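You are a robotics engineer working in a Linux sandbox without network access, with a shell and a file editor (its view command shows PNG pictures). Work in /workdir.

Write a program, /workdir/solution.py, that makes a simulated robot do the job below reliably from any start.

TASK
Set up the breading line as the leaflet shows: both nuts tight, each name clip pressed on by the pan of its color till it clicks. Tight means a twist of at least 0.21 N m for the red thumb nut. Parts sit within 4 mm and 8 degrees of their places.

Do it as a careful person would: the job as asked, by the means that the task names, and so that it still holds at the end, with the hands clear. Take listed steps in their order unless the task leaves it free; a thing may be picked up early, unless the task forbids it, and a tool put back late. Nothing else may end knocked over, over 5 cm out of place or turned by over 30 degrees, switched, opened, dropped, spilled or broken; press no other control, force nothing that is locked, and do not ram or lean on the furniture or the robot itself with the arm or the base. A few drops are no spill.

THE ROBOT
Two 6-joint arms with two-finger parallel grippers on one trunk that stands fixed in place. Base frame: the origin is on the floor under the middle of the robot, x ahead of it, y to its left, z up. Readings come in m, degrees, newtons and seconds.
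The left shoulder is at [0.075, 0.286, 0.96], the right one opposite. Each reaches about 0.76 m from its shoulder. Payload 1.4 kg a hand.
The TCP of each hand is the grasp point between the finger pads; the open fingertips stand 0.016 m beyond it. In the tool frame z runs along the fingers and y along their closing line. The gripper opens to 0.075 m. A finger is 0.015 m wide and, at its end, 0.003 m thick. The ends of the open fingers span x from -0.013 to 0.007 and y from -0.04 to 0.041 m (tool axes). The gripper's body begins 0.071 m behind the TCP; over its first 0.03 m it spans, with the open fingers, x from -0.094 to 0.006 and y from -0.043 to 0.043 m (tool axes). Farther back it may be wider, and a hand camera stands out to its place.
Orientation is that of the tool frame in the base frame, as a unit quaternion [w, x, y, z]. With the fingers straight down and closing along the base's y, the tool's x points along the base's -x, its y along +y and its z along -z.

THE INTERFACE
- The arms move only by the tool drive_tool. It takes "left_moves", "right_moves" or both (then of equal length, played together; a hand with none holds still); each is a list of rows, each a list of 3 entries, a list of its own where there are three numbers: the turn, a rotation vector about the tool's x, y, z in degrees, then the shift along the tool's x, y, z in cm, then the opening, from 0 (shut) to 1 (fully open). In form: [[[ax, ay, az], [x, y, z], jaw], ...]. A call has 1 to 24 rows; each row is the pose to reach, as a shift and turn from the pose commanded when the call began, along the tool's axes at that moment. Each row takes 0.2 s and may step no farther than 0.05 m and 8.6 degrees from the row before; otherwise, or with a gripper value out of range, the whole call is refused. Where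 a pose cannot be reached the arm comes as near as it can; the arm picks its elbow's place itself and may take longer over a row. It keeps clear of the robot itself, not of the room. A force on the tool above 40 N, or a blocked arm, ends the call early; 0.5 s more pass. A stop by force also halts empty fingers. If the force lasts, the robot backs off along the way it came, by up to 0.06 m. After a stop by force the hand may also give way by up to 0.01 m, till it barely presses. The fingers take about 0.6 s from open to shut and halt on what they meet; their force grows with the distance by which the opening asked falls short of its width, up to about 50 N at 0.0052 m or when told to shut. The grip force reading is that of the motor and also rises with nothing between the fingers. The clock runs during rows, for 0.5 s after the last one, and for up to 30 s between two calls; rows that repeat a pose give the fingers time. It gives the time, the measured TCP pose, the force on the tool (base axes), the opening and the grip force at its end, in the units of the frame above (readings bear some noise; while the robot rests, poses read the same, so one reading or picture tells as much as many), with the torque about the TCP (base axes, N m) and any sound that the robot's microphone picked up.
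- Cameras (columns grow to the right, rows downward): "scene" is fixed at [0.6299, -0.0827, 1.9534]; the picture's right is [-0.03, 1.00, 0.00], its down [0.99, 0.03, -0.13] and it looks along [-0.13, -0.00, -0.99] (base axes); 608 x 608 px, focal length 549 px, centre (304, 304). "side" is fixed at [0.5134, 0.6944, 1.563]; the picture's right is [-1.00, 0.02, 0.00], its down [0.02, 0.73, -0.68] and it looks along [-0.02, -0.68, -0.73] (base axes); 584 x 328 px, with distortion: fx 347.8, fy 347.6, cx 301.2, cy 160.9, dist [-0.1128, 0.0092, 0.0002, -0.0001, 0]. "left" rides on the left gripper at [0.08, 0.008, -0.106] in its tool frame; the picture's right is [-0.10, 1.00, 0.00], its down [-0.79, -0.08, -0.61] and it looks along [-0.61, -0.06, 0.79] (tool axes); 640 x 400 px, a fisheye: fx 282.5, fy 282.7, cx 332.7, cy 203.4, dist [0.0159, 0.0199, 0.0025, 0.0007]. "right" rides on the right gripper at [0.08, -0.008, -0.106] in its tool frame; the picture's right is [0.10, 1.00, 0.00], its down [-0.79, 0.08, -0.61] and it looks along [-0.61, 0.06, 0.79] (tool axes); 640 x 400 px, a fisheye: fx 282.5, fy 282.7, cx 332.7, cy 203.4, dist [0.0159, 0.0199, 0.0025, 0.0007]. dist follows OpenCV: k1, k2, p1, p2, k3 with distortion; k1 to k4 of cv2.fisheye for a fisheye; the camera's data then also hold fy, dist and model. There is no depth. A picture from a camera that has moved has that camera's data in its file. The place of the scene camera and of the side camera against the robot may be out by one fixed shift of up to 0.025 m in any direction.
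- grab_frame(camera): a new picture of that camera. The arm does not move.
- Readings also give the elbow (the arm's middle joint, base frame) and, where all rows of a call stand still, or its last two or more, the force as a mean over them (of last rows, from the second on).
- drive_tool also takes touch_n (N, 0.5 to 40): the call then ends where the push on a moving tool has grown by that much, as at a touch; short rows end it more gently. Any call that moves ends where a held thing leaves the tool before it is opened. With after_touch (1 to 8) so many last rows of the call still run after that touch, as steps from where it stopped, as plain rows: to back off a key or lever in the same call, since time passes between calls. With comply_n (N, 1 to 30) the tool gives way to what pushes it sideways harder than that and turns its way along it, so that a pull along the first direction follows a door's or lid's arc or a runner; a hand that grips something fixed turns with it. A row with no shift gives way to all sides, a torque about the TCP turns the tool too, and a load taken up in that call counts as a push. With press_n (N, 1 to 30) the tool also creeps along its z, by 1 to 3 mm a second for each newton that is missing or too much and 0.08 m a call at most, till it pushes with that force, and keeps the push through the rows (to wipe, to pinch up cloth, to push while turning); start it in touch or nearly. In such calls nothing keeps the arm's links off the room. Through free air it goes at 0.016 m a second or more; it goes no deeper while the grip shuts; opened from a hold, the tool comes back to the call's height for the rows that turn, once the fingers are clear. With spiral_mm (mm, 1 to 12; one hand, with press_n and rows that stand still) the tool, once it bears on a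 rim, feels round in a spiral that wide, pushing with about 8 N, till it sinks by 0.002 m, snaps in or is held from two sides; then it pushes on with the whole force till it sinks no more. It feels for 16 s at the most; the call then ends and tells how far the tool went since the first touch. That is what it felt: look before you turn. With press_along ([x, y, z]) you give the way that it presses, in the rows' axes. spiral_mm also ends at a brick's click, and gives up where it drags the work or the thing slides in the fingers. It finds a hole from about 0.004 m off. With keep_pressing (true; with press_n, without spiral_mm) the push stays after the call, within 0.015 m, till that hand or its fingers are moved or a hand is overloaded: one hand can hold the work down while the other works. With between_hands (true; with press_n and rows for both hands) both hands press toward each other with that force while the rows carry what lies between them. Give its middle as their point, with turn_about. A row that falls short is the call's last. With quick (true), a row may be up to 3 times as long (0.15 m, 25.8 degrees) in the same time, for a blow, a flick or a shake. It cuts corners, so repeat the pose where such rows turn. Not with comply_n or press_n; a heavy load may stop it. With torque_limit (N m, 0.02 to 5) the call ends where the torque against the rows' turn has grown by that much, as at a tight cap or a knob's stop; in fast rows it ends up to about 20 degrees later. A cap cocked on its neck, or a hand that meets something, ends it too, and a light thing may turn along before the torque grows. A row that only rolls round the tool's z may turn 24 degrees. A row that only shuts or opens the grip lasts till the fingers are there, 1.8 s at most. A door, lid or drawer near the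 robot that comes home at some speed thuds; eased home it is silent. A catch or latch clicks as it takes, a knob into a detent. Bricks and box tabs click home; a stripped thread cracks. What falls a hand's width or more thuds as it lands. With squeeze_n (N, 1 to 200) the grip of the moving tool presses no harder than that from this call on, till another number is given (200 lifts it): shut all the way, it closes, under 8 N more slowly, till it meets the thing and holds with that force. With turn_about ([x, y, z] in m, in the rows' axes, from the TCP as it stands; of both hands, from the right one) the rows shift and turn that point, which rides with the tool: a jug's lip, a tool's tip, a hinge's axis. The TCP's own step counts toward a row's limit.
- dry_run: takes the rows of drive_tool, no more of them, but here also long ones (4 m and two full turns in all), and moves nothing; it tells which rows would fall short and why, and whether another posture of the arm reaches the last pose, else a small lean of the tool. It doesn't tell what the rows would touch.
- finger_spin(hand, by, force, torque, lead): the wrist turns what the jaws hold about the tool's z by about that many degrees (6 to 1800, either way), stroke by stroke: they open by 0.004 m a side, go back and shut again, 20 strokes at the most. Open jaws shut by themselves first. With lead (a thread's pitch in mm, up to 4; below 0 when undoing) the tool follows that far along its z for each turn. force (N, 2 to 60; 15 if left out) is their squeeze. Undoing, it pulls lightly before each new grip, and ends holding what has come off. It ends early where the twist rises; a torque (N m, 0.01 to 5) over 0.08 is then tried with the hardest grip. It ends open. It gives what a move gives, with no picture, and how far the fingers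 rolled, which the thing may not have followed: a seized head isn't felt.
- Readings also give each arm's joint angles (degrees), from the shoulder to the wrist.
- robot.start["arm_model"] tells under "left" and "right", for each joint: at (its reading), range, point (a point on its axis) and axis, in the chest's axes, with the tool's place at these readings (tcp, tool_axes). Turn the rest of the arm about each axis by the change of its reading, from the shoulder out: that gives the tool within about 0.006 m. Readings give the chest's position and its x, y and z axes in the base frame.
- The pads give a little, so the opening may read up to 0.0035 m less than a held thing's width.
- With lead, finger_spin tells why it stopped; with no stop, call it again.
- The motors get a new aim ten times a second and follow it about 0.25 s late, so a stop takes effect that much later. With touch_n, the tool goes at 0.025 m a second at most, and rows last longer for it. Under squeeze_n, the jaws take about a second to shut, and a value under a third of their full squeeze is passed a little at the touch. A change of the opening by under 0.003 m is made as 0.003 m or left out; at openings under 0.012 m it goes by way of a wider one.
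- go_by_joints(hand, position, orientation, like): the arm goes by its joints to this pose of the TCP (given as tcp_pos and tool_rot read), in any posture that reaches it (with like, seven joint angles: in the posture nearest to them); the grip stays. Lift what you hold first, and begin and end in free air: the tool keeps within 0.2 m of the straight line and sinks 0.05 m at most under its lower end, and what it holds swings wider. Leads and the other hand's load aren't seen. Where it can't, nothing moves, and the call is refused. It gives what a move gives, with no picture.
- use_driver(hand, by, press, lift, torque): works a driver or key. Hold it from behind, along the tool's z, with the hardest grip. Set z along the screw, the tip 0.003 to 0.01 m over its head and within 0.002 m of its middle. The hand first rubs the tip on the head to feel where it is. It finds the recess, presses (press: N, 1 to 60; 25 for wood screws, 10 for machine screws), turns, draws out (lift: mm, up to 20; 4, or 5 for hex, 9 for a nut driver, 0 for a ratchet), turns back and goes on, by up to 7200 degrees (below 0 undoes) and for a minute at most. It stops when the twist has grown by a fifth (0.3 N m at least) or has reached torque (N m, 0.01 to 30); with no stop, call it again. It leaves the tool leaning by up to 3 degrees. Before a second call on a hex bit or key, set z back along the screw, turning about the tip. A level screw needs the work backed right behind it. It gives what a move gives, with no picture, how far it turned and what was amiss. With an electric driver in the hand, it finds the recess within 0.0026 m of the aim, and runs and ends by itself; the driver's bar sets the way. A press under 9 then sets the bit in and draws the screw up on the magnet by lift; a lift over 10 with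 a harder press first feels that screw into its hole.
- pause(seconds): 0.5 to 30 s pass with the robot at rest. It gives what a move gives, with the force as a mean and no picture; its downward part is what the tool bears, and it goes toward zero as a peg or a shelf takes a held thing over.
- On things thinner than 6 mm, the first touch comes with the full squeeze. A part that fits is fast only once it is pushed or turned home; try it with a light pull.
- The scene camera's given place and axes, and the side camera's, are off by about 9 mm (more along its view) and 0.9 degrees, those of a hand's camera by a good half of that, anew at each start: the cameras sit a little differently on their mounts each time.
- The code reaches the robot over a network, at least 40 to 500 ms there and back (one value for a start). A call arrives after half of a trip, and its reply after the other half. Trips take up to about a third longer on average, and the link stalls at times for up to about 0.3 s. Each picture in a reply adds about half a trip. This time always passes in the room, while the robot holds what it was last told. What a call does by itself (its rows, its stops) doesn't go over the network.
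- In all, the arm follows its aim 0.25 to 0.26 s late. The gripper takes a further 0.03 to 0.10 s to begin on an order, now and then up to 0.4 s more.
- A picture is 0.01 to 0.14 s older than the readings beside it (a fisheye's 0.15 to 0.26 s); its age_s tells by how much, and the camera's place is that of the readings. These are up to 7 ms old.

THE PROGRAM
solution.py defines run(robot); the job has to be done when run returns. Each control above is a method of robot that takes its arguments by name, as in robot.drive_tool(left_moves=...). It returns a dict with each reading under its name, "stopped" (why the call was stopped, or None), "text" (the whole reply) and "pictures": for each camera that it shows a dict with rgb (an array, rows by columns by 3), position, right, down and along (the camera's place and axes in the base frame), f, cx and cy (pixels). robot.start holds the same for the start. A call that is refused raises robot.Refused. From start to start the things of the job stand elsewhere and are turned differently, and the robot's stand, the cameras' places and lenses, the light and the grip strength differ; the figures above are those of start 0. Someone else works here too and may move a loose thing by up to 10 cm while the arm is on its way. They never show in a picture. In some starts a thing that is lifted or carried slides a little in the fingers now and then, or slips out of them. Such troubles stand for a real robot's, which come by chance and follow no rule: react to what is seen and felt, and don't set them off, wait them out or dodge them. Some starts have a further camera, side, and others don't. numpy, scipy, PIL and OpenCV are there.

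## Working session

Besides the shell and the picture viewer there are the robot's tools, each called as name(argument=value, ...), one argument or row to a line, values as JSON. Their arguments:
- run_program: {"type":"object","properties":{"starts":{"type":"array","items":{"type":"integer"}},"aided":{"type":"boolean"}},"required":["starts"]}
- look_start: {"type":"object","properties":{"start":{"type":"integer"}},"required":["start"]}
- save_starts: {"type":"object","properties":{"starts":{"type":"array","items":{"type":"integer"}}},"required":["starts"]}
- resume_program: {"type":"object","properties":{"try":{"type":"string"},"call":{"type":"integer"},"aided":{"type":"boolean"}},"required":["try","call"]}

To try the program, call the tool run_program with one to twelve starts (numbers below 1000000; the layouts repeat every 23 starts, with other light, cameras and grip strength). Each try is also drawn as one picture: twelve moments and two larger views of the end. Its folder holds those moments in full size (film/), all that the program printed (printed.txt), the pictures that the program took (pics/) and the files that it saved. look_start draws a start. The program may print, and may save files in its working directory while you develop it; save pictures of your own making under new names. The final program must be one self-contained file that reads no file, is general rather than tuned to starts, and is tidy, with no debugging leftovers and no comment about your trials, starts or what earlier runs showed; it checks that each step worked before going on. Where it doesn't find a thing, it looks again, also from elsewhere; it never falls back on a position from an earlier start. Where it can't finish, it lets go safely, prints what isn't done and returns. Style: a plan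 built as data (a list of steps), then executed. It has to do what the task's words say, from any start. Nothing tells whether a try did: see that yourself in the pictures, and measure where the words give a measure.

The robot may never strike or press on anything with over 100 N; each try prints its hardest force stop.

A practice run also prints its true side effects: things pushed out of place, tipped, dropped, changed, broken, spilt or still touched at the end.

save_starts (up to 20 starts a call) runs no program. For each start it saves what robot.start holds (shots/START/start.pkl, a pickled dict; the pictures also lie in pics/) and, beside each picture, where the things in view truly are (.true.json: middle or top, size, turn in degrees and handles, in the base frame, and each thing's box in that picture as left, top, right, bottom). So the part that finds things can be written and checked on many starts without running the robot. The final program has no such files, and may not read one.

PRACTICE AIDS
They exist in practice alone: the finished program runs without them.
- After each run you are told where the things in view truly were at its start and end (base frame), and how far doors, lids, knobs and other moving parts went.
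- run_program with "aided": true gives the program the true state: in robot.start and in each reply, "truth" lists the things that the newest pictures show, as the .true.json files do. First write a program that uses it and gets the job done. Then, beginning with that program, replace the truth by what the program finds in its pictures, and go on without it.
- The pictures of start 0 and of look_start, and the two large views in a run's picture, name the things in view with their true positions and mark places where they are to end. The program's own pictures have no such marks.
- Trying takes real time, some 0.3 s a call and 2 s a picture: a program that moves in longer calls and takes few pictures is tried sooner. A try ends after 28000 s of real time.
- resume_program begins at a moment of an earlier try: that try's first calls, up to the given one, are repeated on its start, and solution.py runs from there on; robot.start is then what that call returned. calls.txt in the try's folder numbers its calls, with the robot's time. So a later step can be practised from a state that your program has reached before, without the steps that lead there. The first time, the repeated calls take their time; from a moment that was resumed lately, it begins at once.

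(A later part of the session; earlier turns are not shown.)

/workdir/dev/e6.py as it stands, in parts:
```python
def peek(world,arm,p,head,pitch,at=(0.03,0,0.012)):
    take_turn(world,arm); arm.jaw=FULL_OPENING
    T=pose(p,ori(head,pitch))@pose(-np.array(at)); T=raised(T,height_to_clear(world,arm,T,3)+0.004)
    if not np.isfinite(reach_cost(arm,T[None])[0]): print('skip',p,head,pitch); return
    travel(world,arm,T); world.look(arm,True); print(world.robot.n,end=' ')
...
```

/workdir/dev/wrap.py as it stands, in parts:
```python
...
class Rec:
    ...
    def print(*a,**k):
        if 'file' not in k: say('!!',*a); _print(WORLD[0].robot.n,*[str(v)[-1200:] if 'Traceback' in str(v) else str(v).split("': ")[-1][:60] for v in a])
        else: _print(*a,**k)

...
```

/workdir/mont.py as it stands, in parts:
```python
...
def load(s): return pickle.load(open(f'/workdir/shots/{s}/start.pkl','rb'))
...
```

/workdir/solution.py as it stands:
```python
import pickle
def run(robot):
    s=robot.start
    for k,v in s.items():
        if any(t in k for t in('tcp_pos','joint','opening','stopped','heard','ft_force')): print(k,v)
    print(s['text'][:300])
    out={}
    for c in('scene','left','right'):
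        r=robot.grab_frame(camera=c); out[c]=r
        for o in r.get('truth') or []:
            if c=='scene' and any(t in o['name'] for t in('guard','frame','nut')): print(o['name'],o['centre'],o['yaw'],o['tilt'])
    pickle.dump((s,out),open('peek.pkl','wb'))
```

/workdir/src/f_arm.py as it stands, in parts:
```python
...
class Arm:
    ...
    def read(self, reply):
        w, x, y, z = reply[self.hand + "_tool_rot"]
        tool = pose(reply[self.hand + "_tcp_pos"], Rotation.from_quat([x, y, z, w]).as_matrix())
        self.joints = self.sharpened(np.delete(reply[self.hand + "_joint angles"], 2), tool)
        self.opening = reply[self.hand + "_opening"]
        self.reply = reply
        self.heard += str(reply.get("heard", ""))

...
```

View /workdir/v/a.png

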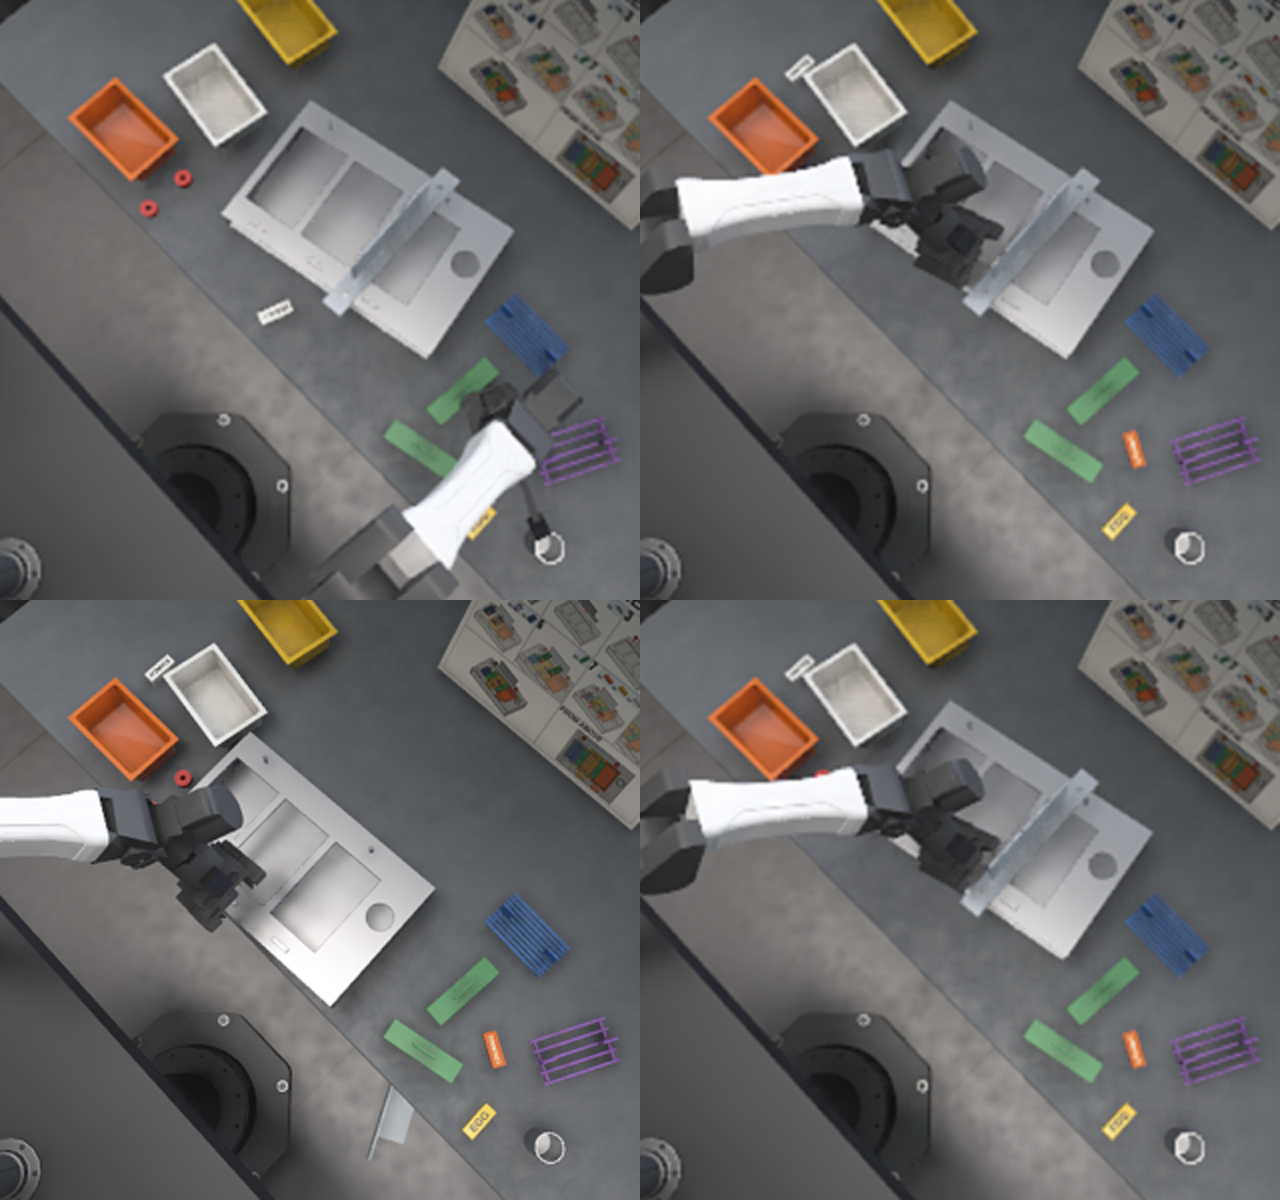

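```bash
cd /workdir && cat > dev/t_ride.py <<'E'
import pickle,glob,numpy as np,re,sys
def R(a): a=np.radians(a); return np.array([[np.cos(a),-np.sin(a)],[np.sin(a),np.cos(a)]])
for d in sorted(sum([glob.glob(f'/workdir/runs/{r}_start*') for r in sys.argv[1:]],[])):
    try: st,log=pickle.load(open(d+'/log.pkl','rb'))
    except Exception: continue
    log=[l for l in log if l[0]!='note']; n0=len(open(d+'/calls.txt').read().strip().split('\n'))-len(log); log={n0+1+k:l for k,l in enumerate(log)}
    for l in open(d+'/trace.txt'):
        m=re.match(r' *(\d+) +\d+s tow_frame (\w+ \w+ \w+)',l)
        if m: a,g=int(m[1]),m[2]
        m=re.match(r' *(\d+) +\d+s +tow_frame ->',l)
        if m:
            rows=[]
            for n in range(a,int(m[1])+1):
                T={o['name']:o for o in log[n][2].get('truth') or []}
                if 'splash guard' in T and 'breading frame' in T:
                    f,o=T['breading frame'],T['splash guard']; p=(np.array(o['centre'][:2])-f['centre'][:2])@R(f['yaw'])*1000+(27.5,1.5)
                    rows.append((*p,o['centre'][2]*1000,o['yaw']-f['yaw'],o['tilt'],f['tilt'],f['centre'][0]*1000))
            r=np.array(rows)
            if len(r) and r[0,2]>820: print(d[-9:],g,'start',r[0,:2].round(),'drift',(r[-1]-r[0])[[0,1,3]].round(),'tilts',r[:,4:6].max(0),'tow',round(r[0,6]-r[-1,6]),'jump',np.abs(np.diff(r[:,6])).max().round())
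E
python dev/t_ride.py 050 056 058 045 042
```

```text
_start117 left p41 h12 start [171. -53.] drift [-5. 31.  6.] tilts [0. 0.] tow 158 jump 12.0
_start117 left p35 h16 start [165. -22.] drift [1. 2. 1.] tilts [0. 0.] tow 13 jump 7.0
_start120 left p41 h4 start [-148.   -3.] drift [ 4. 20. -4.] tilts [0. 0.] tow 74 jump 11.0
_start120 left p28 h12 start [-143.   18.] drift [ 7. 24. -1.] tilts [0. 0.] tow 118 jump 15.0
_start120 left p20 h16 start [-137.   41.] drift [ 1.  3. -1.] tilts [0. 0.] tow 13 jump 4.0
_start121 right p41 h11 start [176.  59.] drift [-11. -35.  -5.] tilts [0. 0.] tow 213 jump 13.0
_start123 right p35 h4 start [-146.   -0.] drift [ 6. 12. -3.] tilts [0. 0.] tow 79 jump 12.0
_start123 right p20 h4 start [-140.   11.] drift [ 4. 22. -1.] tilts [0. 0.] tow 135 jump 13.0
_start124 left p50 h4 start [-147.    2.] drift [13. 19. -1.] tilts [0. 0.] tow 80 jump 13.0
_start124 right p41 h12 start [-133.   22.] drift [ 0. 23.  0.] tilts [0. 0.] tow 117 jump 14.0
_start124 left p10 h10 start [-133.   45.] drift [ 0.  4. -1.] tilts [0. 0.] tow 10 jump 3.0
_start126 right p46 h4 start [-145.    6.] drift [ 7. 16. -3.] tilts [0. 0.] tow 78 jump 10.0
_start126 left p35 h12 start [-138.   23.] drift [ 6. 22.  2.] tilts [0. 0.] tow 157 jump 14.0
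_start126 right p10 h16 start [-132.   45.] drift [-1. -1.  1.] tilts [0. 0.] tow 10 jump 4.0
_start127 right p20 h12 start [173.   4.] drift [ -2. -77.   5.] tilts [0. 0.] tow 199 jump 13.0
_start127 right p10 h5 start [172. -73.] drift [1. 2. 1.] tilts [0. 0.] tow 16 jump 7.0
_start128 left p35 h4 start [177.  -2.] drift [ -18.   23. -346.] tilts [0. 0.] tow 180 jump 10.0
_start128 left p10 h8 start [160.  21.] drift [-1.  2.  0.] tilts [0. 0.] tow 16 jump 7.0
_start131 right p35 h4 start [177.   1.] drift [-19.  34.   8.] tilts [0. 0.] tow 172 jump 13.0
_start131 right p10 h12 start [158.  35.] drift [-2.  2.  0.] tilts [0. 0.] tow 18 jump 7.0
_start134 left p20 h11 start [-141.   -0.] drift [  3. -32. 360.] tilts [0. 0.] tow 171 jump 13.0
_start141 right p35 h12 start [-50. -59.] drift [ 7. 15. -4.] tilts [0. 0.] tow 179 jump 14.0
_start141 right p0 h14 start [-44. -44.] drift [-1.  3. -2.] tilts [0. 0.] tow 16 jump 9.0
_start145 right p35 h12 start [-144.   -4.] drift [ 9. 27. -4.] tilts [0. 0.] tow 136 jump 14.0
_start145 right p10 h4 start [-136.   23.] drift [0. 0. 1.] tilts [0. 0.] tow 27 jump 11.0
_start146 left p41 h10 start [ 51. -60.] drift [1. 5. 1.] tilts [0. 0.] tow 79 jump 10.0
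_start146 right p0 h16 start [ 52. -55.] drift [-168. -221.  -47.] tilts [73.  0.] tow 123 jump 10.0
_start147 left p50 h4 start [-144.    2.] drift [ 6. 18. -3.] tilts [0. 0.] tow 78 jump 11.0
_start147 left p28 h12 start [-137.   20.] drift [ 4. 26.  1.] tilts [0. 0.] tow 120 jump 11.0
_start148 right p28 h13 start [-144.    3.] drift [   8.  -27. -362.] tilts [0. 0.] tow 176 jump 11.0
_start148 right p0 h9 start [-136.  -24.] drift [  0.  -4. 360.] tilts [0. 0.] tow 12 jump 4.0
_start302 right p35 h12 start [-50. -60.] drift [ 6. 15. -6.] tilts [0. 0.] tow 181 jump 12.0
_start302 right p0 h14 start [-44. -45.] drift [ 0.  3. -1.] tilts [0. 0.] tow 18 jump 9.0
_start303 left p28 h12 start [-144.    1.] drift [-38. 155.   0.] tilts [2. 0.] tow 143 jump 15.0
_start306 left p35 h12 start [-148.   -0.] drift [13. 28. -3.] tilts [0. 0.] tow 140 jump 14.0
_start306 left p35 h12 start [-148.   -0.] drift [14. 31. -2.] tilts [0. 0.] tow 168 jump 16.0
_start309 right p35 h7 start [-145.    4.] drift [   6.  -26. -360.] tilts [0. 0.] tow 191 jump 12.0
_start313 left p41 h12 start [178. -60.] drift [-10. 102.   3.] tilts [0. 0.] tow 243 jump 14.0
_start313 left p41 h12 start [178. -60.] drift [-13. 110.   5.] tilts [0. 0.] tow 258 jump 14.0
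_start317 left p10 h12 start [-51.  -0.] drift [14. 14. -4.] tilts [0. 0.] tow 197 jump 17.0
_start319 left p41 h1 start [-145.   -1.] drift [11. 20. -3.] tilts [0. 0.] tow 71 jump 11.0
_start319 left p35 h14 start [-134.   19.] drift [ 0. 21. -1.] tilts [0. 0.] tow 110 jump 11.0
_start319 right p10 h16 start [-134.   40.] drift [-1.  1.  1.] tilts [0. 0.] tow 15 jump 5.0
_start320 left p10 h14 start [-55.   2.] drift [14. 17. -4.] tilts [0. 0.] tow 189 jump 10.0
_start321 right p41 h14 start [175.  60.] drift [-14.  14.   2.] tilts [0. 0.] tow 74 jump 12.0
_start321 left p35 h1 start [161.  74.] drift [ -14.   10. -356.] tilts [0. 0.] tow 115 jump 8.0
_start321 right p28 h7 start [147.  84.] drift [-3.  2.  1.] tilts [0. 0.] tow 13 jump 5.0
_start346 right p10 h12 start [177.  -1.] drift [-29.  33.  -5.] tilts [1. 0.] tow 160 jump 13.0
_start350 left p41 h4 start [-54.  -1.] drift [ 4.  9. -2.] tilts [0. 0.] tow 82 jump 13.0
_start350 left p10 h12 start [-49.   8.] drift [ 8. 13. -3.] tilts [0. 0.] tow 118 jump 13.0
_start353 left p41 h10 start [ 53. -58.] drift [0. 5. 1.] tilts [0. 0.] tow 75 jump 12.0
_start353 right p0 h16 start [ 53. -53.] drift [-1.  3.  0.] tilts [0. 0.] tow 125 jump 10.0
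_start353 left p10 h8 start [ 51. -50.] drift [-1. -0.  0.] tilts [0. 0.] tow 18 jump 7.0
_start354 left p41 h0 start [51.  4.] drift [9. 4. 5.] tilts [0. 0.] tow 67 jump 8.0
_start354 left p35 h12 start [60.  8.] drift [-1.  6.  0.] tilts [0. 0.] tow 128 jump 12.0
_start354 left p20 h16 start [59. 14.] drift [-1.  0.  0.] tilts [0. 0.] tow 14 jump 6.0
_start357 right p41 h12 start [-54.  -1.] drift [ 13.  13. 354.] tilts [0. 0.] tow 199 jump 15.0
_start357 right p41 h12 start [-54.  -1.] drift [ 13.  14. 353.] tilts [3. 0.] tow 218 jump 15.0
_start362 left p28 h17 start [-34.  82.] drift [ -7.  24. -60.] tilts [0. 0.] tow 9 jump 4.0
start1013 right p10 h12 start [177.   2.] drift [ -10.   27. -353.] tilts [0. 0.] tow 161 jump 13.0
start1021 left p41 h0 start [49.  0.] drift [-0.  3. -1.] tilts [0. 0.] tow 64 jump 8.0
start1021 right p41 h14 start [48.  3.] drift [-2.  7.  2.] tilts [0. 0.] tow 128 jump 12.0
start1021 right p20 h10 start [46. 10.] drift [-1.  0.  0.] tilts [0. 0.] tow 14 jump 5.0
```

resume_program(
  try="057_start1021",
  call=221,
  aided=true,
)

```text
start 1021: the program ran to its end; ended at 533 s after 3 calls; force stops 0; side effects: bl guard on the floor; bl frame is still touched; picture: runs/061_start1021/film.png
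truly, at the start (base frame, m): breading frame middle [0.696, 0.017, 0.778], turned -92.0 degrees; white breading pan middle [0.614, 0.354, 0.765], turned -9.0 degrees; yellow breading pan middle [0.795, 0.377, 0.765], turned 171.0 degrees; orange breading pan middle [0.47, 0.414, 0.765], turned 0.0 degrees; sifting grid middle [0.685, -0.269, 0.761], turned -3.0 degrees; draining grid middle [0.606, -0.436, 0.761], turned -118.0 degrees; drip bridge middle [0.553, -0.258, 0.755], turned -94.0 degrees; drip bridge middle [0.448, -0.276, 0.755], turned 11.0 degrees; fork cup middle [0.473, -0.482, 0.782], turned 114.0 degrees; splash guard middle [0.501, 0.046, 0.777], turned -90.0 degrees; starch name clip middle [0.437, 0.031, 0.747], turned 160.0 degrees; egg name clip middle [0.416, 0.087, 0.747], turned -22.0 degrees; crumbs name clip middle [0.434, -0.033, 0.747], turned 69.0 degrees; red thumb nut middle [0.489, 0.239, 0.748], turned -27.0 degrees; red thumb nut middle [0.47, -0.135, 0.748], turned 7.0 degrees
truly, at the end (base frame, m): breading frame middle [0.554, 0.049, 0.778], turned -84.0 degrees; white breading pan middle [0.614, 0.354, 0.765], turned -9.0 degrees; yellow breading pan middle [0.795, 0.377, 0.765], turned 171.0 degrees; orange breading pan middle [0.47, 0.414, 0.765], turned 0.0 degrees; sifting grid middle [0.685, -0.269, 0.761], turned -3.0 degrees; draining grid middle [0.606, -0.436, 0.761], turned -118.0 degrees; drip bridge middle [0.553, -0.258, 0.755], turned -94.0 degrees; drip bridge middle [0.448, -0.276, 0.755], turned 11.0 degrees; fork cup middle [0.473, -0.482, 0.782], turned 114.0 degrees; splash guard middle [0.349, -0.343, 0.012], turned -153.0 degrees; starch name clip middle [0.588, 0.476, 0.747], turned -179.0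 degrees; egg name clip middle [0.433, -0.402, 0.747], turned 1.0 degrees; crumbs name clip middle [0.523, -0.35, 0.747], turned 60.0 degrees; red thumb nut middle [0.484, 0.299, 0.748], turned -161.0 degrees; red thumb nut middle [0.411, 0.3, 0.748], turned 112.0 degrees
stopped None
left_tcp_pos [0.4492, 0.0379, 0.8117]
left_ft_force [18.0, -3.8, -0.6]
left_opening 0.042
left_joint angles [28.1, 36.6, 0.0, 99.3, 18.9, 61.8, -51.3]
right_tcp_pos [0.1331, -0.5687, 1.0634]
right_ft_force [0.5, -0.4, 0.0]
right_opening 0.0281
right_joint angles [-74.7, -0.3, 0.0, 84.8, 80.0, 90.2, 0.4]
left joints allow a turn about the tool's z of [70.0, -170.0]
time_s: 532.5
left_tcp_pos: [0.4492, 0.0379, 0.8117]
left_tool_rot: [0.255, 0.646, 0.694, -0.19]
left_ft_force: [18.0, -3.8, -0.6]
left_torque: [-0.03, 0.26, -0.06]
left_opening: 0.042
left_grasp_force: 59.7
left_joint angles: [28.1, 36.6, 0.0, 99.3, 18.9, 61.8, -51.3]
left_elbow: [0.216, 0.216, 1.1
breading frame [0.554, 0.049, 0.778] -84.0 0
splash guard [0.349, -0.343, 0.012] -153.0 99
red thumb nut [0.484, 0.299, 0.748] -161.0 0
red thumb nut [0.411, 0.3, 0.748] 112.0 0
```

```bash
cd /workdir && sed -i 's/^            if len(r) and r\[0,2\]>820: print/            if len(r) and r[0,2]>820 and np.abs(r[-1]-r[0])[:2].max()>70: print(np.array2string(r.round().astype(int).T,max_line_width=220)); print/' dev/t_ride.py && python dev/t_ride.py 050 045 042 | cut -c1-200; cat dev/t_146.py | head -20
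```

```text
[[173 173 173 173 173 173 173 173 173 173 173 173 173 173 173 173 173 173 173 173 173 172 172 171 170 168 167 166 165 174 174 174 175 175 175 175 174 174 174 173 173 172 172 172 172 172]
 [  4   4   4   4   4   4   4   4   4   4   4   4   4   4   4   4   4   4   4   4   4   4   5   8  10  12  13  17  18 -76 -88 -87 -84 -83 -81 -80 -78 -76 -76 -75 -74 -73 -73 -73 -73 -73]
 [835 835 835 835 835 835 835 835 835 835 835 835 835 835 835 835 835 835 835 835 835 835 835 835 835 835 835 835 835 836 835 835 835 835 835 835 835 835 835 835 835 835 835 835 835 835]
 [-89 -89 -89 -89 -89 -89 -89 -89 -89 -89 -89 -89 -89 -89 -89 -89 -89 -89 -89 -88 -88 -89 -89 -88 -87 -87 -87 -86 -86 -87 -87 -87 -86 -85 -85 -85 -85 -85 -84 -84 -84 -84 -84 -84 -84 -84]
 [  0   0   0   0   0   0   0   0   0   0   0   0   0   0   0   0   0   0   0   0   0   0   0   0   0   0   0   0   0   0   0   0   0   0   0   0   0   0   0   0   0   0   0   0   0   0]
 [  0   0   0   0   0   0   0   0   0   0   0   0   0   0   0   0   0   0   0   0   0   0   0   0   0   0   0   0   0   0   0   0   0   0   0   0   0   0   0   0   0   0   0   0   0   0]
 [642 642 642 642 642 642 642 642 642 642 642 642 642 642 642 642 642 642 642 631 631 629 627 620 607 594 581 569 559 548 539 530 522 514 503 494 486 476 467 458 449 443 443 443 443 443]]
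_start127 right p20 h12 start [173.   4.] drift [ -2. -77.   5.] tilts [0. 0.] tow 199 jump 13.0
[[  52   52   52   52   52   52   52   52   52   51   51   51   52   51   52 -109 -132 -128 -125 -122 -125 -122 -120 -122 -122 -120 -118 -115 -116 -116 -116 -116 -116]
 [ -55  -55  -55  -55  -55  -55  -55  -55  -55  -55  -55  -55  -56  -55  -56 -399 -340 -333 -328 -323 -316 -312 -306 -297 -289 -285 -282 -278 -276 -276 -276 -276 -276]
 [ 835  835  835  835  835  835  835  835  835  835  835  835  835  835  835  334   83   83   83   83   83   83   83   83   83   83   83   83   83   83   83   83   83]
 [  91   91   91   91   91   91   91   91   91   91   91   91   91   91   92    6   35   36   37   38   38   39   40   40   41   42   43   44   44   44   44   44   44]
 [   0    0    0    0    0    0    0    0    0    0    0    0    0    0    0   73    0    0    0    0    0    0    0    0    0    0    0    0    0    0    0    0    0]
 [   0    0    0    0    0    0    0    0    0    0    0    0    0    0    0    0    0    0    0    0    0    0    0    0    0    0    0    0    0    0    0    0    0]
 [ 578  578  578  578  578  578  578  578  577  576  575  575  571  565  557  549  540  531  524  516  510  503  495  486  476  469  463  457  455  455  455  455  455]]
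_start146 right p0 h16 start [ 52. -55.] drift [-168. -221.  -47.] tilts [73.  0.] tow 123 jump 10.0
[[-144 -144 -144 -144 -144 -144 -144 -144 -144 -144 -144 -144 -144 -144 -144 -144 -144 -144 -144 -144 -194 -191 -190 -189 -187 -186 -186 -187 -184 -184 -183 -182 -182 -182 -182 -182]
 [   1    1    1    1    1    1    1    1    1    1    1    1    1    1    2    2    2    3    3    3   15   29   43   58   75   85   97  107  123  134  143  156  156  156  156  156]
 [ 835  835  835  835  835  835  835  835  835  835  835  835  835  835  835  835  835  835  835  835  780  777  777  777  777  777  777  777  777  777  777  777  777  777  777  777]
 [  90   90   90   90   90   90   90   90   90   90   90   90   90   90   90   90   90   90   90   89   94   93   93   93   92   92   92   92   91   90   90   90   90   90   90   90]
 [   0    0    0    0    0    0    0    0    0    0    0    0    0    0    0    0    0    0    0    0    2    0    0    0    0    0    0    0    0    0    0    0    0    0    0    0]
 [   0    0    0    0    0    0    0    0    0    0    0    0    0    0    0    0    0    0    0    0    0    0    0    0    0    0    0    0    0    0    0    0    0    0    0    0]
 [ 593  593  593  593  593  593  593  593  593  593  593  593  593  593  593  593  593  591  589  589  584  570  555  540  527  517  505  495  483  472  463  450  450  450  450  450]]
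_start303 left p28 h12 start [-144.    1.] drift [-38. 155.   0.] tilts [2. 0.] tow 143 jump 15.0
[[178 178 178 178 178 178 178 178 178 178 178 178 178 179 178 178 178 178 177 178 177 175 179 178 178 178 178 177 177 176 176 175 174 173 173 172 171 172 170 169 169 169 169 169 169]
 [-60 -60 -60 -60 -60 -60 -60 -60 -60 -60 -60 -60 -60 -59 -60 -59 -59 -58 -59 -56 -53 -53  12  14  16  18  19  21  22  23  24  26  29  30  33  34  35  37  39  41  42  42  42  42  42]
 [835 835 835 835 835 835 835 835 835 835 835 835 835 835 835 835 835 835 835 835 835 835 835 835 835 835 835 835 835 835 835 835 835 835 835 835 835 835 835 835 835 835 835 835 835]
 [ 90  90  90  90  90  90  90  90  90  90  90  90  90  90  90  90  90  90  90  91  92  92  89  89  90  90  90  90  90  91  91  91  91  91  92  92  92  92  92  93  93  93  93  93  93]
 [  0   0   0   0   0   0   0   0   0   0   0   0   0   0   0   0   0   0   0   0   0   0   0   0   0   0   0   0   0   0   0   0   0   0   0   0   0   0   0   0   0   0   0   0   0]
 [  0   0   0   0   0   0   0   0   0   0   0   0   0   0   0   0   0   0   0   0   0   0   0   0   0   0   0   0   0   0   0   0   0   0   0   0   0   0   0   0   0   0   0   0   0]
 [659 659 659 659 659 659 659 659 659 659 659 659 659 657 656 654 653 649 638 624 610 596 582 571 561 553 546 537 532 525 518 508 497 486 475 465 454 445 435 424 416 416 416 416 416]]
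_start313 left p41 h12 start [178. -60.] drift [-10. 102.   3.] tilts [0. 0.] tow 243 jump 14.0
[[178 178 178 178 178 178 178 178 178 178 178 178 178 179 178 178 178 178 177 178 177 175 179 178 178 178 178 177 177 176 176 175 174 173 173 172 171 172 170 169 169 169 169 169 169 169 169 169 169 16
  169 169 169 169 168 169 168 166 166 166 166 166 166]
 [-60 -60 -60 -60 -60 -60 -60 -60 -60 -60 -60 -60 -60 -59 -60 -59 -59 -58 -59 -56 -53 -53  12  14  16  18  19  21  22  23  24  26  29  30  33  34  35  37  39  41  42  42  42  42  42  42  42  42  42  4
   42  43  43  43  45  45  47  47  50  50  50  50  50]
 [835 835 835 835 835 835 835 835 835 835 835 835 835 835 835 835 835 835 835 835 835 835 835 835 835 835 835 835 835 835 835 835 835 835 835 835 835 835 835 835 835 835 835 835 835 835 835 835 835 83
  835 835 835 835 835 835 835 835 835 835 835 835 835]
 [ 90  90  90  90  90  90  90  90  90  90  90  90  90  90  90  90  90  90  90  91  92  92  89  89  90  90  90  90  90  91  91  91  91  91  92  92  92  92  92  93  93  93  93  93  93  93  93  93  93  9
   93  93  93  93  93  93  94  94  95  95  95  95  95]
 [  0   0   0   0   0   0   0   0   0   0   0   0   0   0   0   0   0   0   0   0   0   0   0   0   0   0   0   0   0   0   0   0   0   0   0   0   0   0   0   0   0   0   0   0   0   0   0   0   0   
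    0   0   0   0   0   0   0   0   0   0   0   0   0]
 [  0   0   0   0   0   0   0   0   0   0   0   0   0   0   0   0   0   0   0   0   0   0   0   0   0   0   0   0   0   0   0   0   0   0   0   0   0   0   0   0   0   0   0   0   0   0   0   0   0   
    0   0   0   0   0   0   0   0   0   0   0   0   0]
 [659 659 659 659 659 659 659 659 659 659 659 659 659 657 656 654 653 649 638 624 610 596 582 571 561 553 546 537 532 525 518 508 497 486 475 465 454 445 435 424 416 416 416 416 416 416 416 416 416 41
  416 416 416 416 413 412 411 406 401 401 401 401 401]]
_start313 left p41 h12 start [178. -60.] drift [-13. 110.   5.] tilts [0. 0.] tow 258 jump 14.0
exec(open('/workdir/dev/chain.py').read().split("if __name__")[0])
R=Run('045_start146')
for n in range(160,192):
    r=R.log[n][2]; T=r.get('truth') or []
    g=[o for o in T if o['name']=='splash guard']; f=[o for o in T if o['name']=='breading frame']
    print(n,R.log[n][0][:5],g and (g[0]['centre'],g[0]['yaw'],g[0]['tilt']),f and f[0]['centre'][:2],r.get('right_tcp_pos'),r.get('right_ft_force'),r.get('heard',''))
```

resume_program(
  try="057_start1013",
  call=254,
  aided=true,
)

```text
start 1013: the program ran to its end; ended at 612 s after 3 calls; force stops 0; side effects: bl nut0 is still touched; picture: runs/062_start1013/film.png
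truly, at the start (base frame, m): breading frame middle [0.603, -0.205, 0.778], turned -91.0 degrees; white breading pan middle [0.579, 0.123, 0.765], turned 6.0 degrees; yellow breading pan middle [0.766, 0.255, 0.765], turned 29.0 degrees; orange breading pan middle [0.432, 0.171, 0.765], turned -1.0 degrees; sifting grid middle [0.804, -0.425, 0.761], turned -23.0 degrees; draining grid middle [0.595, -0.55, 0.761], turned 169.0 degrees; drip bridge middle [0.435, -0.434, 0.755], turned 86.0 degrees; drip bridge middle [0.42, -0.58, 0.755], turned 13.0 degrees; fork cup middle [0.495, -0.629, 0.782], turned -169.0 degrees; splash guard middle [0.443, -0.149, 0.777], turned -92.0 degrees; starch name clip middle [0.366, -0.165, 0.747], turned -83.0 degrees; egg name clip middle [0.369, -0.072, 0.747], turned 103.0 degrees; crumbs name clip middle [0.366, -0.276, 0.747], turned 25.0 degrees; red thumb nut middle [0.473, 0.034, 0.748], turned 137.0 degrees; red thumb nut middle [0.437, -0.346, 0.748], turned 158.0 degrees
truly, at the end (base frame, m): breading frame middle [0.442, -0.202, 0.778], turned -89.0 degrees; white breading pan middle [0.579, 0.123, 0.765], turned 6.0 degrees; yellow breading pan middle [0.766, 0.255, 0.765], turned 29.0 degrees; orange breading pan middle [0.432, 0.171, 0.765], turned -1.0 degrees; sifting grid middle [0.804, -0.425, 0.761], turned -23.0 degrees; draining grid middle [0.595, -0.55, 0.761], turned 169.0 degrees; drip bridge middle [0.435, -0.434, 0.755], turned 86.0 degrees; drip bridge middle [0.42, -0.58, 0.755], turned 13.0 degrees; fork cup middle [0.495, -0.629, 0.782], turned -169.0 degrees; splash guard middle [0.538, -0.173, 0.835], turned -89.0 degrees; starch name clip middle [0.369, -0.618, 0.747], turned 91.0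 degrees; egg name clip middle [0.366, 0.05, 0.747], turned -30.0 degrees; crumbs name clip middle [0.369, -0.49, 0.747], turned 1.0 degrees; red thumb nut middle [0.543, -0.066, 0.904], turned 93.0 degrees; red thumb nut middle [0.539, -0.283, 0.819], turned -145.0 degrees; breading line leaflet middle [0.9, -0.102, 0.873], turned -100.0 degrees
stopped None
left_tcp_pos [0.5402, -0.063, 0.911]
left_ft_force [-2.1, 2.0, 1.6]
left_opening 0.027
left_joint angles [35.1, 69.3, 0.0, 15.5, 62.2, 77.4, -21.4]
right_tcp_pos [0.1332, -0.5695, 1.0623]
right_ft_force [0.1, -0.6, -0.6]
right_opening 0.0357
right_joint angles [-74.8, -0.1, 0.0, 84.9, 79.8, 90.1, 0.1]
taken
breading frame [0.442, -0.202, 0.778] -89.0 0
splash guard [0.538, -0.173, 0.835] -89.0 0
red thumb nut [0.539, -0.063, 0.891] 93.0 2
red thumb nut [0.539, -0.283, 0.819] -145.0 0
```

```bash
cd /workdir && cat > /tmp/p.py <<'E'
exec(open('/workdir/dev/env.py').read())
s,out=pickle.load(open(glob.glob('/workdir/runs/062*')[0]+'/peek.pkl','rb'))
print(s.keys()); print(s['text'][:1500])
for d in [s]+list(out.values()):
    for c,p in d['pictures'].items(): print(c,p['position'],p['along'],p.get('age_s'))
E
python /tmp/p.py; cat > dev/peek2.py <<'E'
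def run(robot):
    for k in range(8):
        r=robot.pause(seconds=0.5); print(r['time_s'],r['left_joint angles'],r['left_tcp_pos'],r['left_ft_force'])
E
cp dev/peek2.py solution.py
```

```text
dict_keys(['stopped', 'text', 'time_s', 'left_tcp_pos', 'left_tool_rot', 'left_ft_force', 'left_torque', 'left_opening', 'left_grasp_force', 'left_joint angles', 'left_elbow', 'right_tcp_pos', 'right_tool_rot', 'right_ft_force', 'right_torque', 'right_opening', 'right_grasp_force', 'right_joint angles', 'right_elbow', 'chest position', 'chest axes', 'taken', 'truth', 'pictures', 'arm_model'])
taken
left [0.48 0.05 0.95] [ 0.43 -0.85 -0.3 ] 0.179
scene [0.5  0.03 1.93] [ 0.01 -0.15 -0.99] 0.034
left [0.48 0.05 0.95] [ 0.43 -0.85 -0.31] 0.207
right [ 0.1  -0.47  1.14] [ 0.26 -0.75 -0.6 ] 0.19
```

resume_program(
  try="057_start1013",
  call=254,
)

```text
start 1013: the program ran to its end; ended at 621 s after 8 calls; force stops 0; side effects: bl nut0 is still touched; picture: runs/063_start1013/film.png
truly, at the start (base frame, m): breading frame middle [0.603, -0.205, 0.778], turned -91.0 degrees; white breading pan middle [0.579, 0.123, 0.765], turned 6.0 degrees; yellow breading pan middle [0.766, 0.255, 0.765], turned 29.0 degrees; orange breading pan middle [0.432, 0.171, 0.765], turned -1.0 degrees; sifting grid middle [0.804, -0.425, 0.761], turned -23.0 degrees; draining grid middle [0.595, -0.55, 0.761], turned 169.0 degrees; drip bridge middle [0.435, -0.434, 0.755], turned 86.0 degrees; drip bridge middle [0.42, -0.58, 0.755], turned 13.0 degrees; fork cup middle [0.495, -0.629, 0.782], turned -169.0 degrees; splash guard middle [0.443, -0.149, 0.777], turned -92.0 degrees; starch name clip middle [0.366, -0.165, 0.747], turned -83.0 degrees; egg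 name clip middle [0.369, -0.072, 0.747], turned 103.0 degrees; crumbs name clip middle [0.366, -0.276, 0.747], turned 25.0 degrees; red thumb nut middle [0.473, 0.034, 0.748], turned 137.0 degrees; red thumb nut middle [0.437, -0.346, 0.748], turned 158.0 degrees
truly, at the end (base frame, m): breading frame middle [0.442, -0.202, 0.778], turned -89.0 degrees; white breading pan middle [0.579, 0.123, 0.765], turned 6.0 degrees; yellow breading pan middle [0.766, 0.255, 0.765], turned 29.0 degrees; orange breading pan middle [0.432, 0.171, 0.765], turned -1.0 degrees; sifting grid middle [0.804, -0.425, 0.761], turned -23.0 degrees; draining grid middle [0.595, -0.55, 0.761], turned 169.0 degrees; drip bridge middle [0.435, -0.434, 0.755], turned 86.0 degrees; drip bridge middle [0.42, -0.58, 0.755], turned 13.0 degrees; fork cup middle [0.495, -0.629, 0.782], turned -169.0 degrees; splash guard middle [0.538, -0.173, 0.835], turned -89.0 degrees; starch name clip middle [0.369, -0.618, 0.747], turned 91.0 degrees; egg name clip middle [0.366, 0.05, 0.747], turned -30.0 degrees; crumbs name clip middle [0.369, -0.49, 0.747], turned 1.0 degrees; red thumb nut middle [0.543, -0.067, 0.903], turned 93.0 degrees; red thumb nut middle [0.539, -0.283, 0.819], turned -145.0 degrees; breading line leaflet middle [0.9, -0.102, 0.873], turned -100.0 degrees
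612.8 [35.1, 69.5, 0.0, 15.1, 62.5, 77.4, -21.4] [0.5401, -0.0629, 0.912] [-1.5, 1.0, 1.0]
613.9 [35.1, 69.5, 0.0, 15.1, 62.5, 77.4, -21.4] [0.5401, -0.063, 0.9119] [-0.9, 1.8, 1.0]
615.0 [35.1, 69.5, 0.0, 15.0, 62.5, 77.4, -21.4] [0.5401, -0.063, 0.9119] [-1.7, 1.3, 1.9]
616.1 [35.1, 69.5, 0.0, 15.0, 62.5, 77.4, -21.4] [0.5401, -0.063, 0.9119] [-0.6, 1.1, 2.0]
617.2 [35.1, 69.5, 0.0, 15.0, 62.5, 77.4, -21.4] [0.5401, -0.0631, 0.9119] [-1.5, 1.2, 1.7]
618.3 [35.1, 69.5, 0.0, 15.0, 62.5, 77.4, -21.4] [0.5401, -0.0631, 0.9119] [-1.7, 1.3, 0.8]
619.4 [35.1, 69.6, 0.0, 15.0, 62.5, 77.4, -21.4] [0.5402, -0.0631, 0.9119] [0.2, 0.9, 0.7]
620.5 [35.1, 69.6, 0.0, 14.9, 62.5, 77.4, -21.4] [0.5402, -0.0631, 0.9118] [-1.2, 1.0, 0.8]
```

```bash
cd /workdir && grep -n -A14 "move nut 1 left" runs/058_start1013/trace.txt | cut -c1-150 | tail -16; cat dev/t_calls.py
```

```text
114: 269  837s move nut 1 left p35 h11 t0 cost 5.4 seat
115-             look 274 [-3.2  2.   0.   0.6  0.6 -0.2] frame 0.57/513 nut 1 0.66/50
116-             look 276 [-0.6  2.5  0.1  0.3  0.4  0.1] frame 0.54/483 nut 1 0.65/54
117-             look 279 [-0.8  1.6 -0.7  0.1 -0.2 -0.2] frame 0.47/59 nut 1 0.63/48
118-             look 282 [-0.7  0.2 -0.4  0.1  0.1 -0.1] frame 0.60/378 nut 1 0.65/42
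119- 282  876s   pick -> open 27.0 off [-0.4  0.2  0.1  0.1  0.  -0. ] 0.65/42
120-             look 284 [ 0.9 -0.7  0.5  0.5  0.1  0.4] frame 0.64/541 nut 1 0.58/42
121-             look 290 [-0.4  2.4 -0.6  0.5  0.2  0.4] frame 0.58/580 nut 1 0.58/42
122-             look 294 [-0.2  1.4 -0.6  0.4  0.1  0.3] frame 0.59/573 nut 1 0.52/42
123- 294  913s   close_in -> nut 1 (-109.1 98.3 z80.1 yaw44.8 tilt0.2) 0.52/42 TRUE(-110 98 z79 yaw-178 tilt1)
124-             look 297 [ 0.9  1.5  0.3  0.1 -0.1  0.2] frame 0.58/566 nut 1 0.54/42
125-             look 299 [ 1.7  2.3 -0.5  0.2 -0.2  0.4] frame 0.58/566 nut 1 0.54/42
126-             look 301 [-1.5 -2.5 -0.8 -0.2  0.2 -0.4] frame 0.57/567 nut 1 0.52/42
127- 302  931s   held_fast -> True nut 1 (-109.6 98.2 z71.7 yaw44.3 tilt0.5) 0.52/42 TRUE(-111 97 z71 yaw-178 tilt0)
128- 302  931s let_go nut 1 (-109.6 98.2 z71.7 yaw44.3 tilt0.5) 0.52/42 TRUE(-111 97 z71 yaw-178 tilt0)
exec(open('/workdir/dev/chain.py').read().split("RUNS=")[0])
r,s=sys.argv[1].split('_'); R=Run(f'{r}_start{s}'); a,b=int(sys.argv[2]),int(sys.argv[3]); h=sys.argv[4]; name=sys.argv[5] if len(sys.argv)>5 else None
np.set_printoptions(suppress=True,precision=1,linewidth=220)
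for n in range(a,b+1):
    k,args,d=R.log[n]
    if k=='grab_frame': print(n,'pic'); continue
    mv=args.get(h+'_moves'); T=[o for o in (d.get('truth') or []) if name and o['name']==tname(name)]
    print(n,k[:5],len(mv) if mv else '-','last',np.array(mv[-1][1])*10 if mv else '', 'tcp',np.array(d[h+'_tcp_pos'])*1000,'F',np.array(d[h+'_ft_force']),'q',np.delete(d[h+'_joint angles'],2),'o%.1f'%(d[h+'_opening']*1000),(d.get('stopped') or '')[:40],*['%s %.0f %.0f'%(np.array(o['centre'])*1000,o['yaw'],o['tilt']) for o in T])
```

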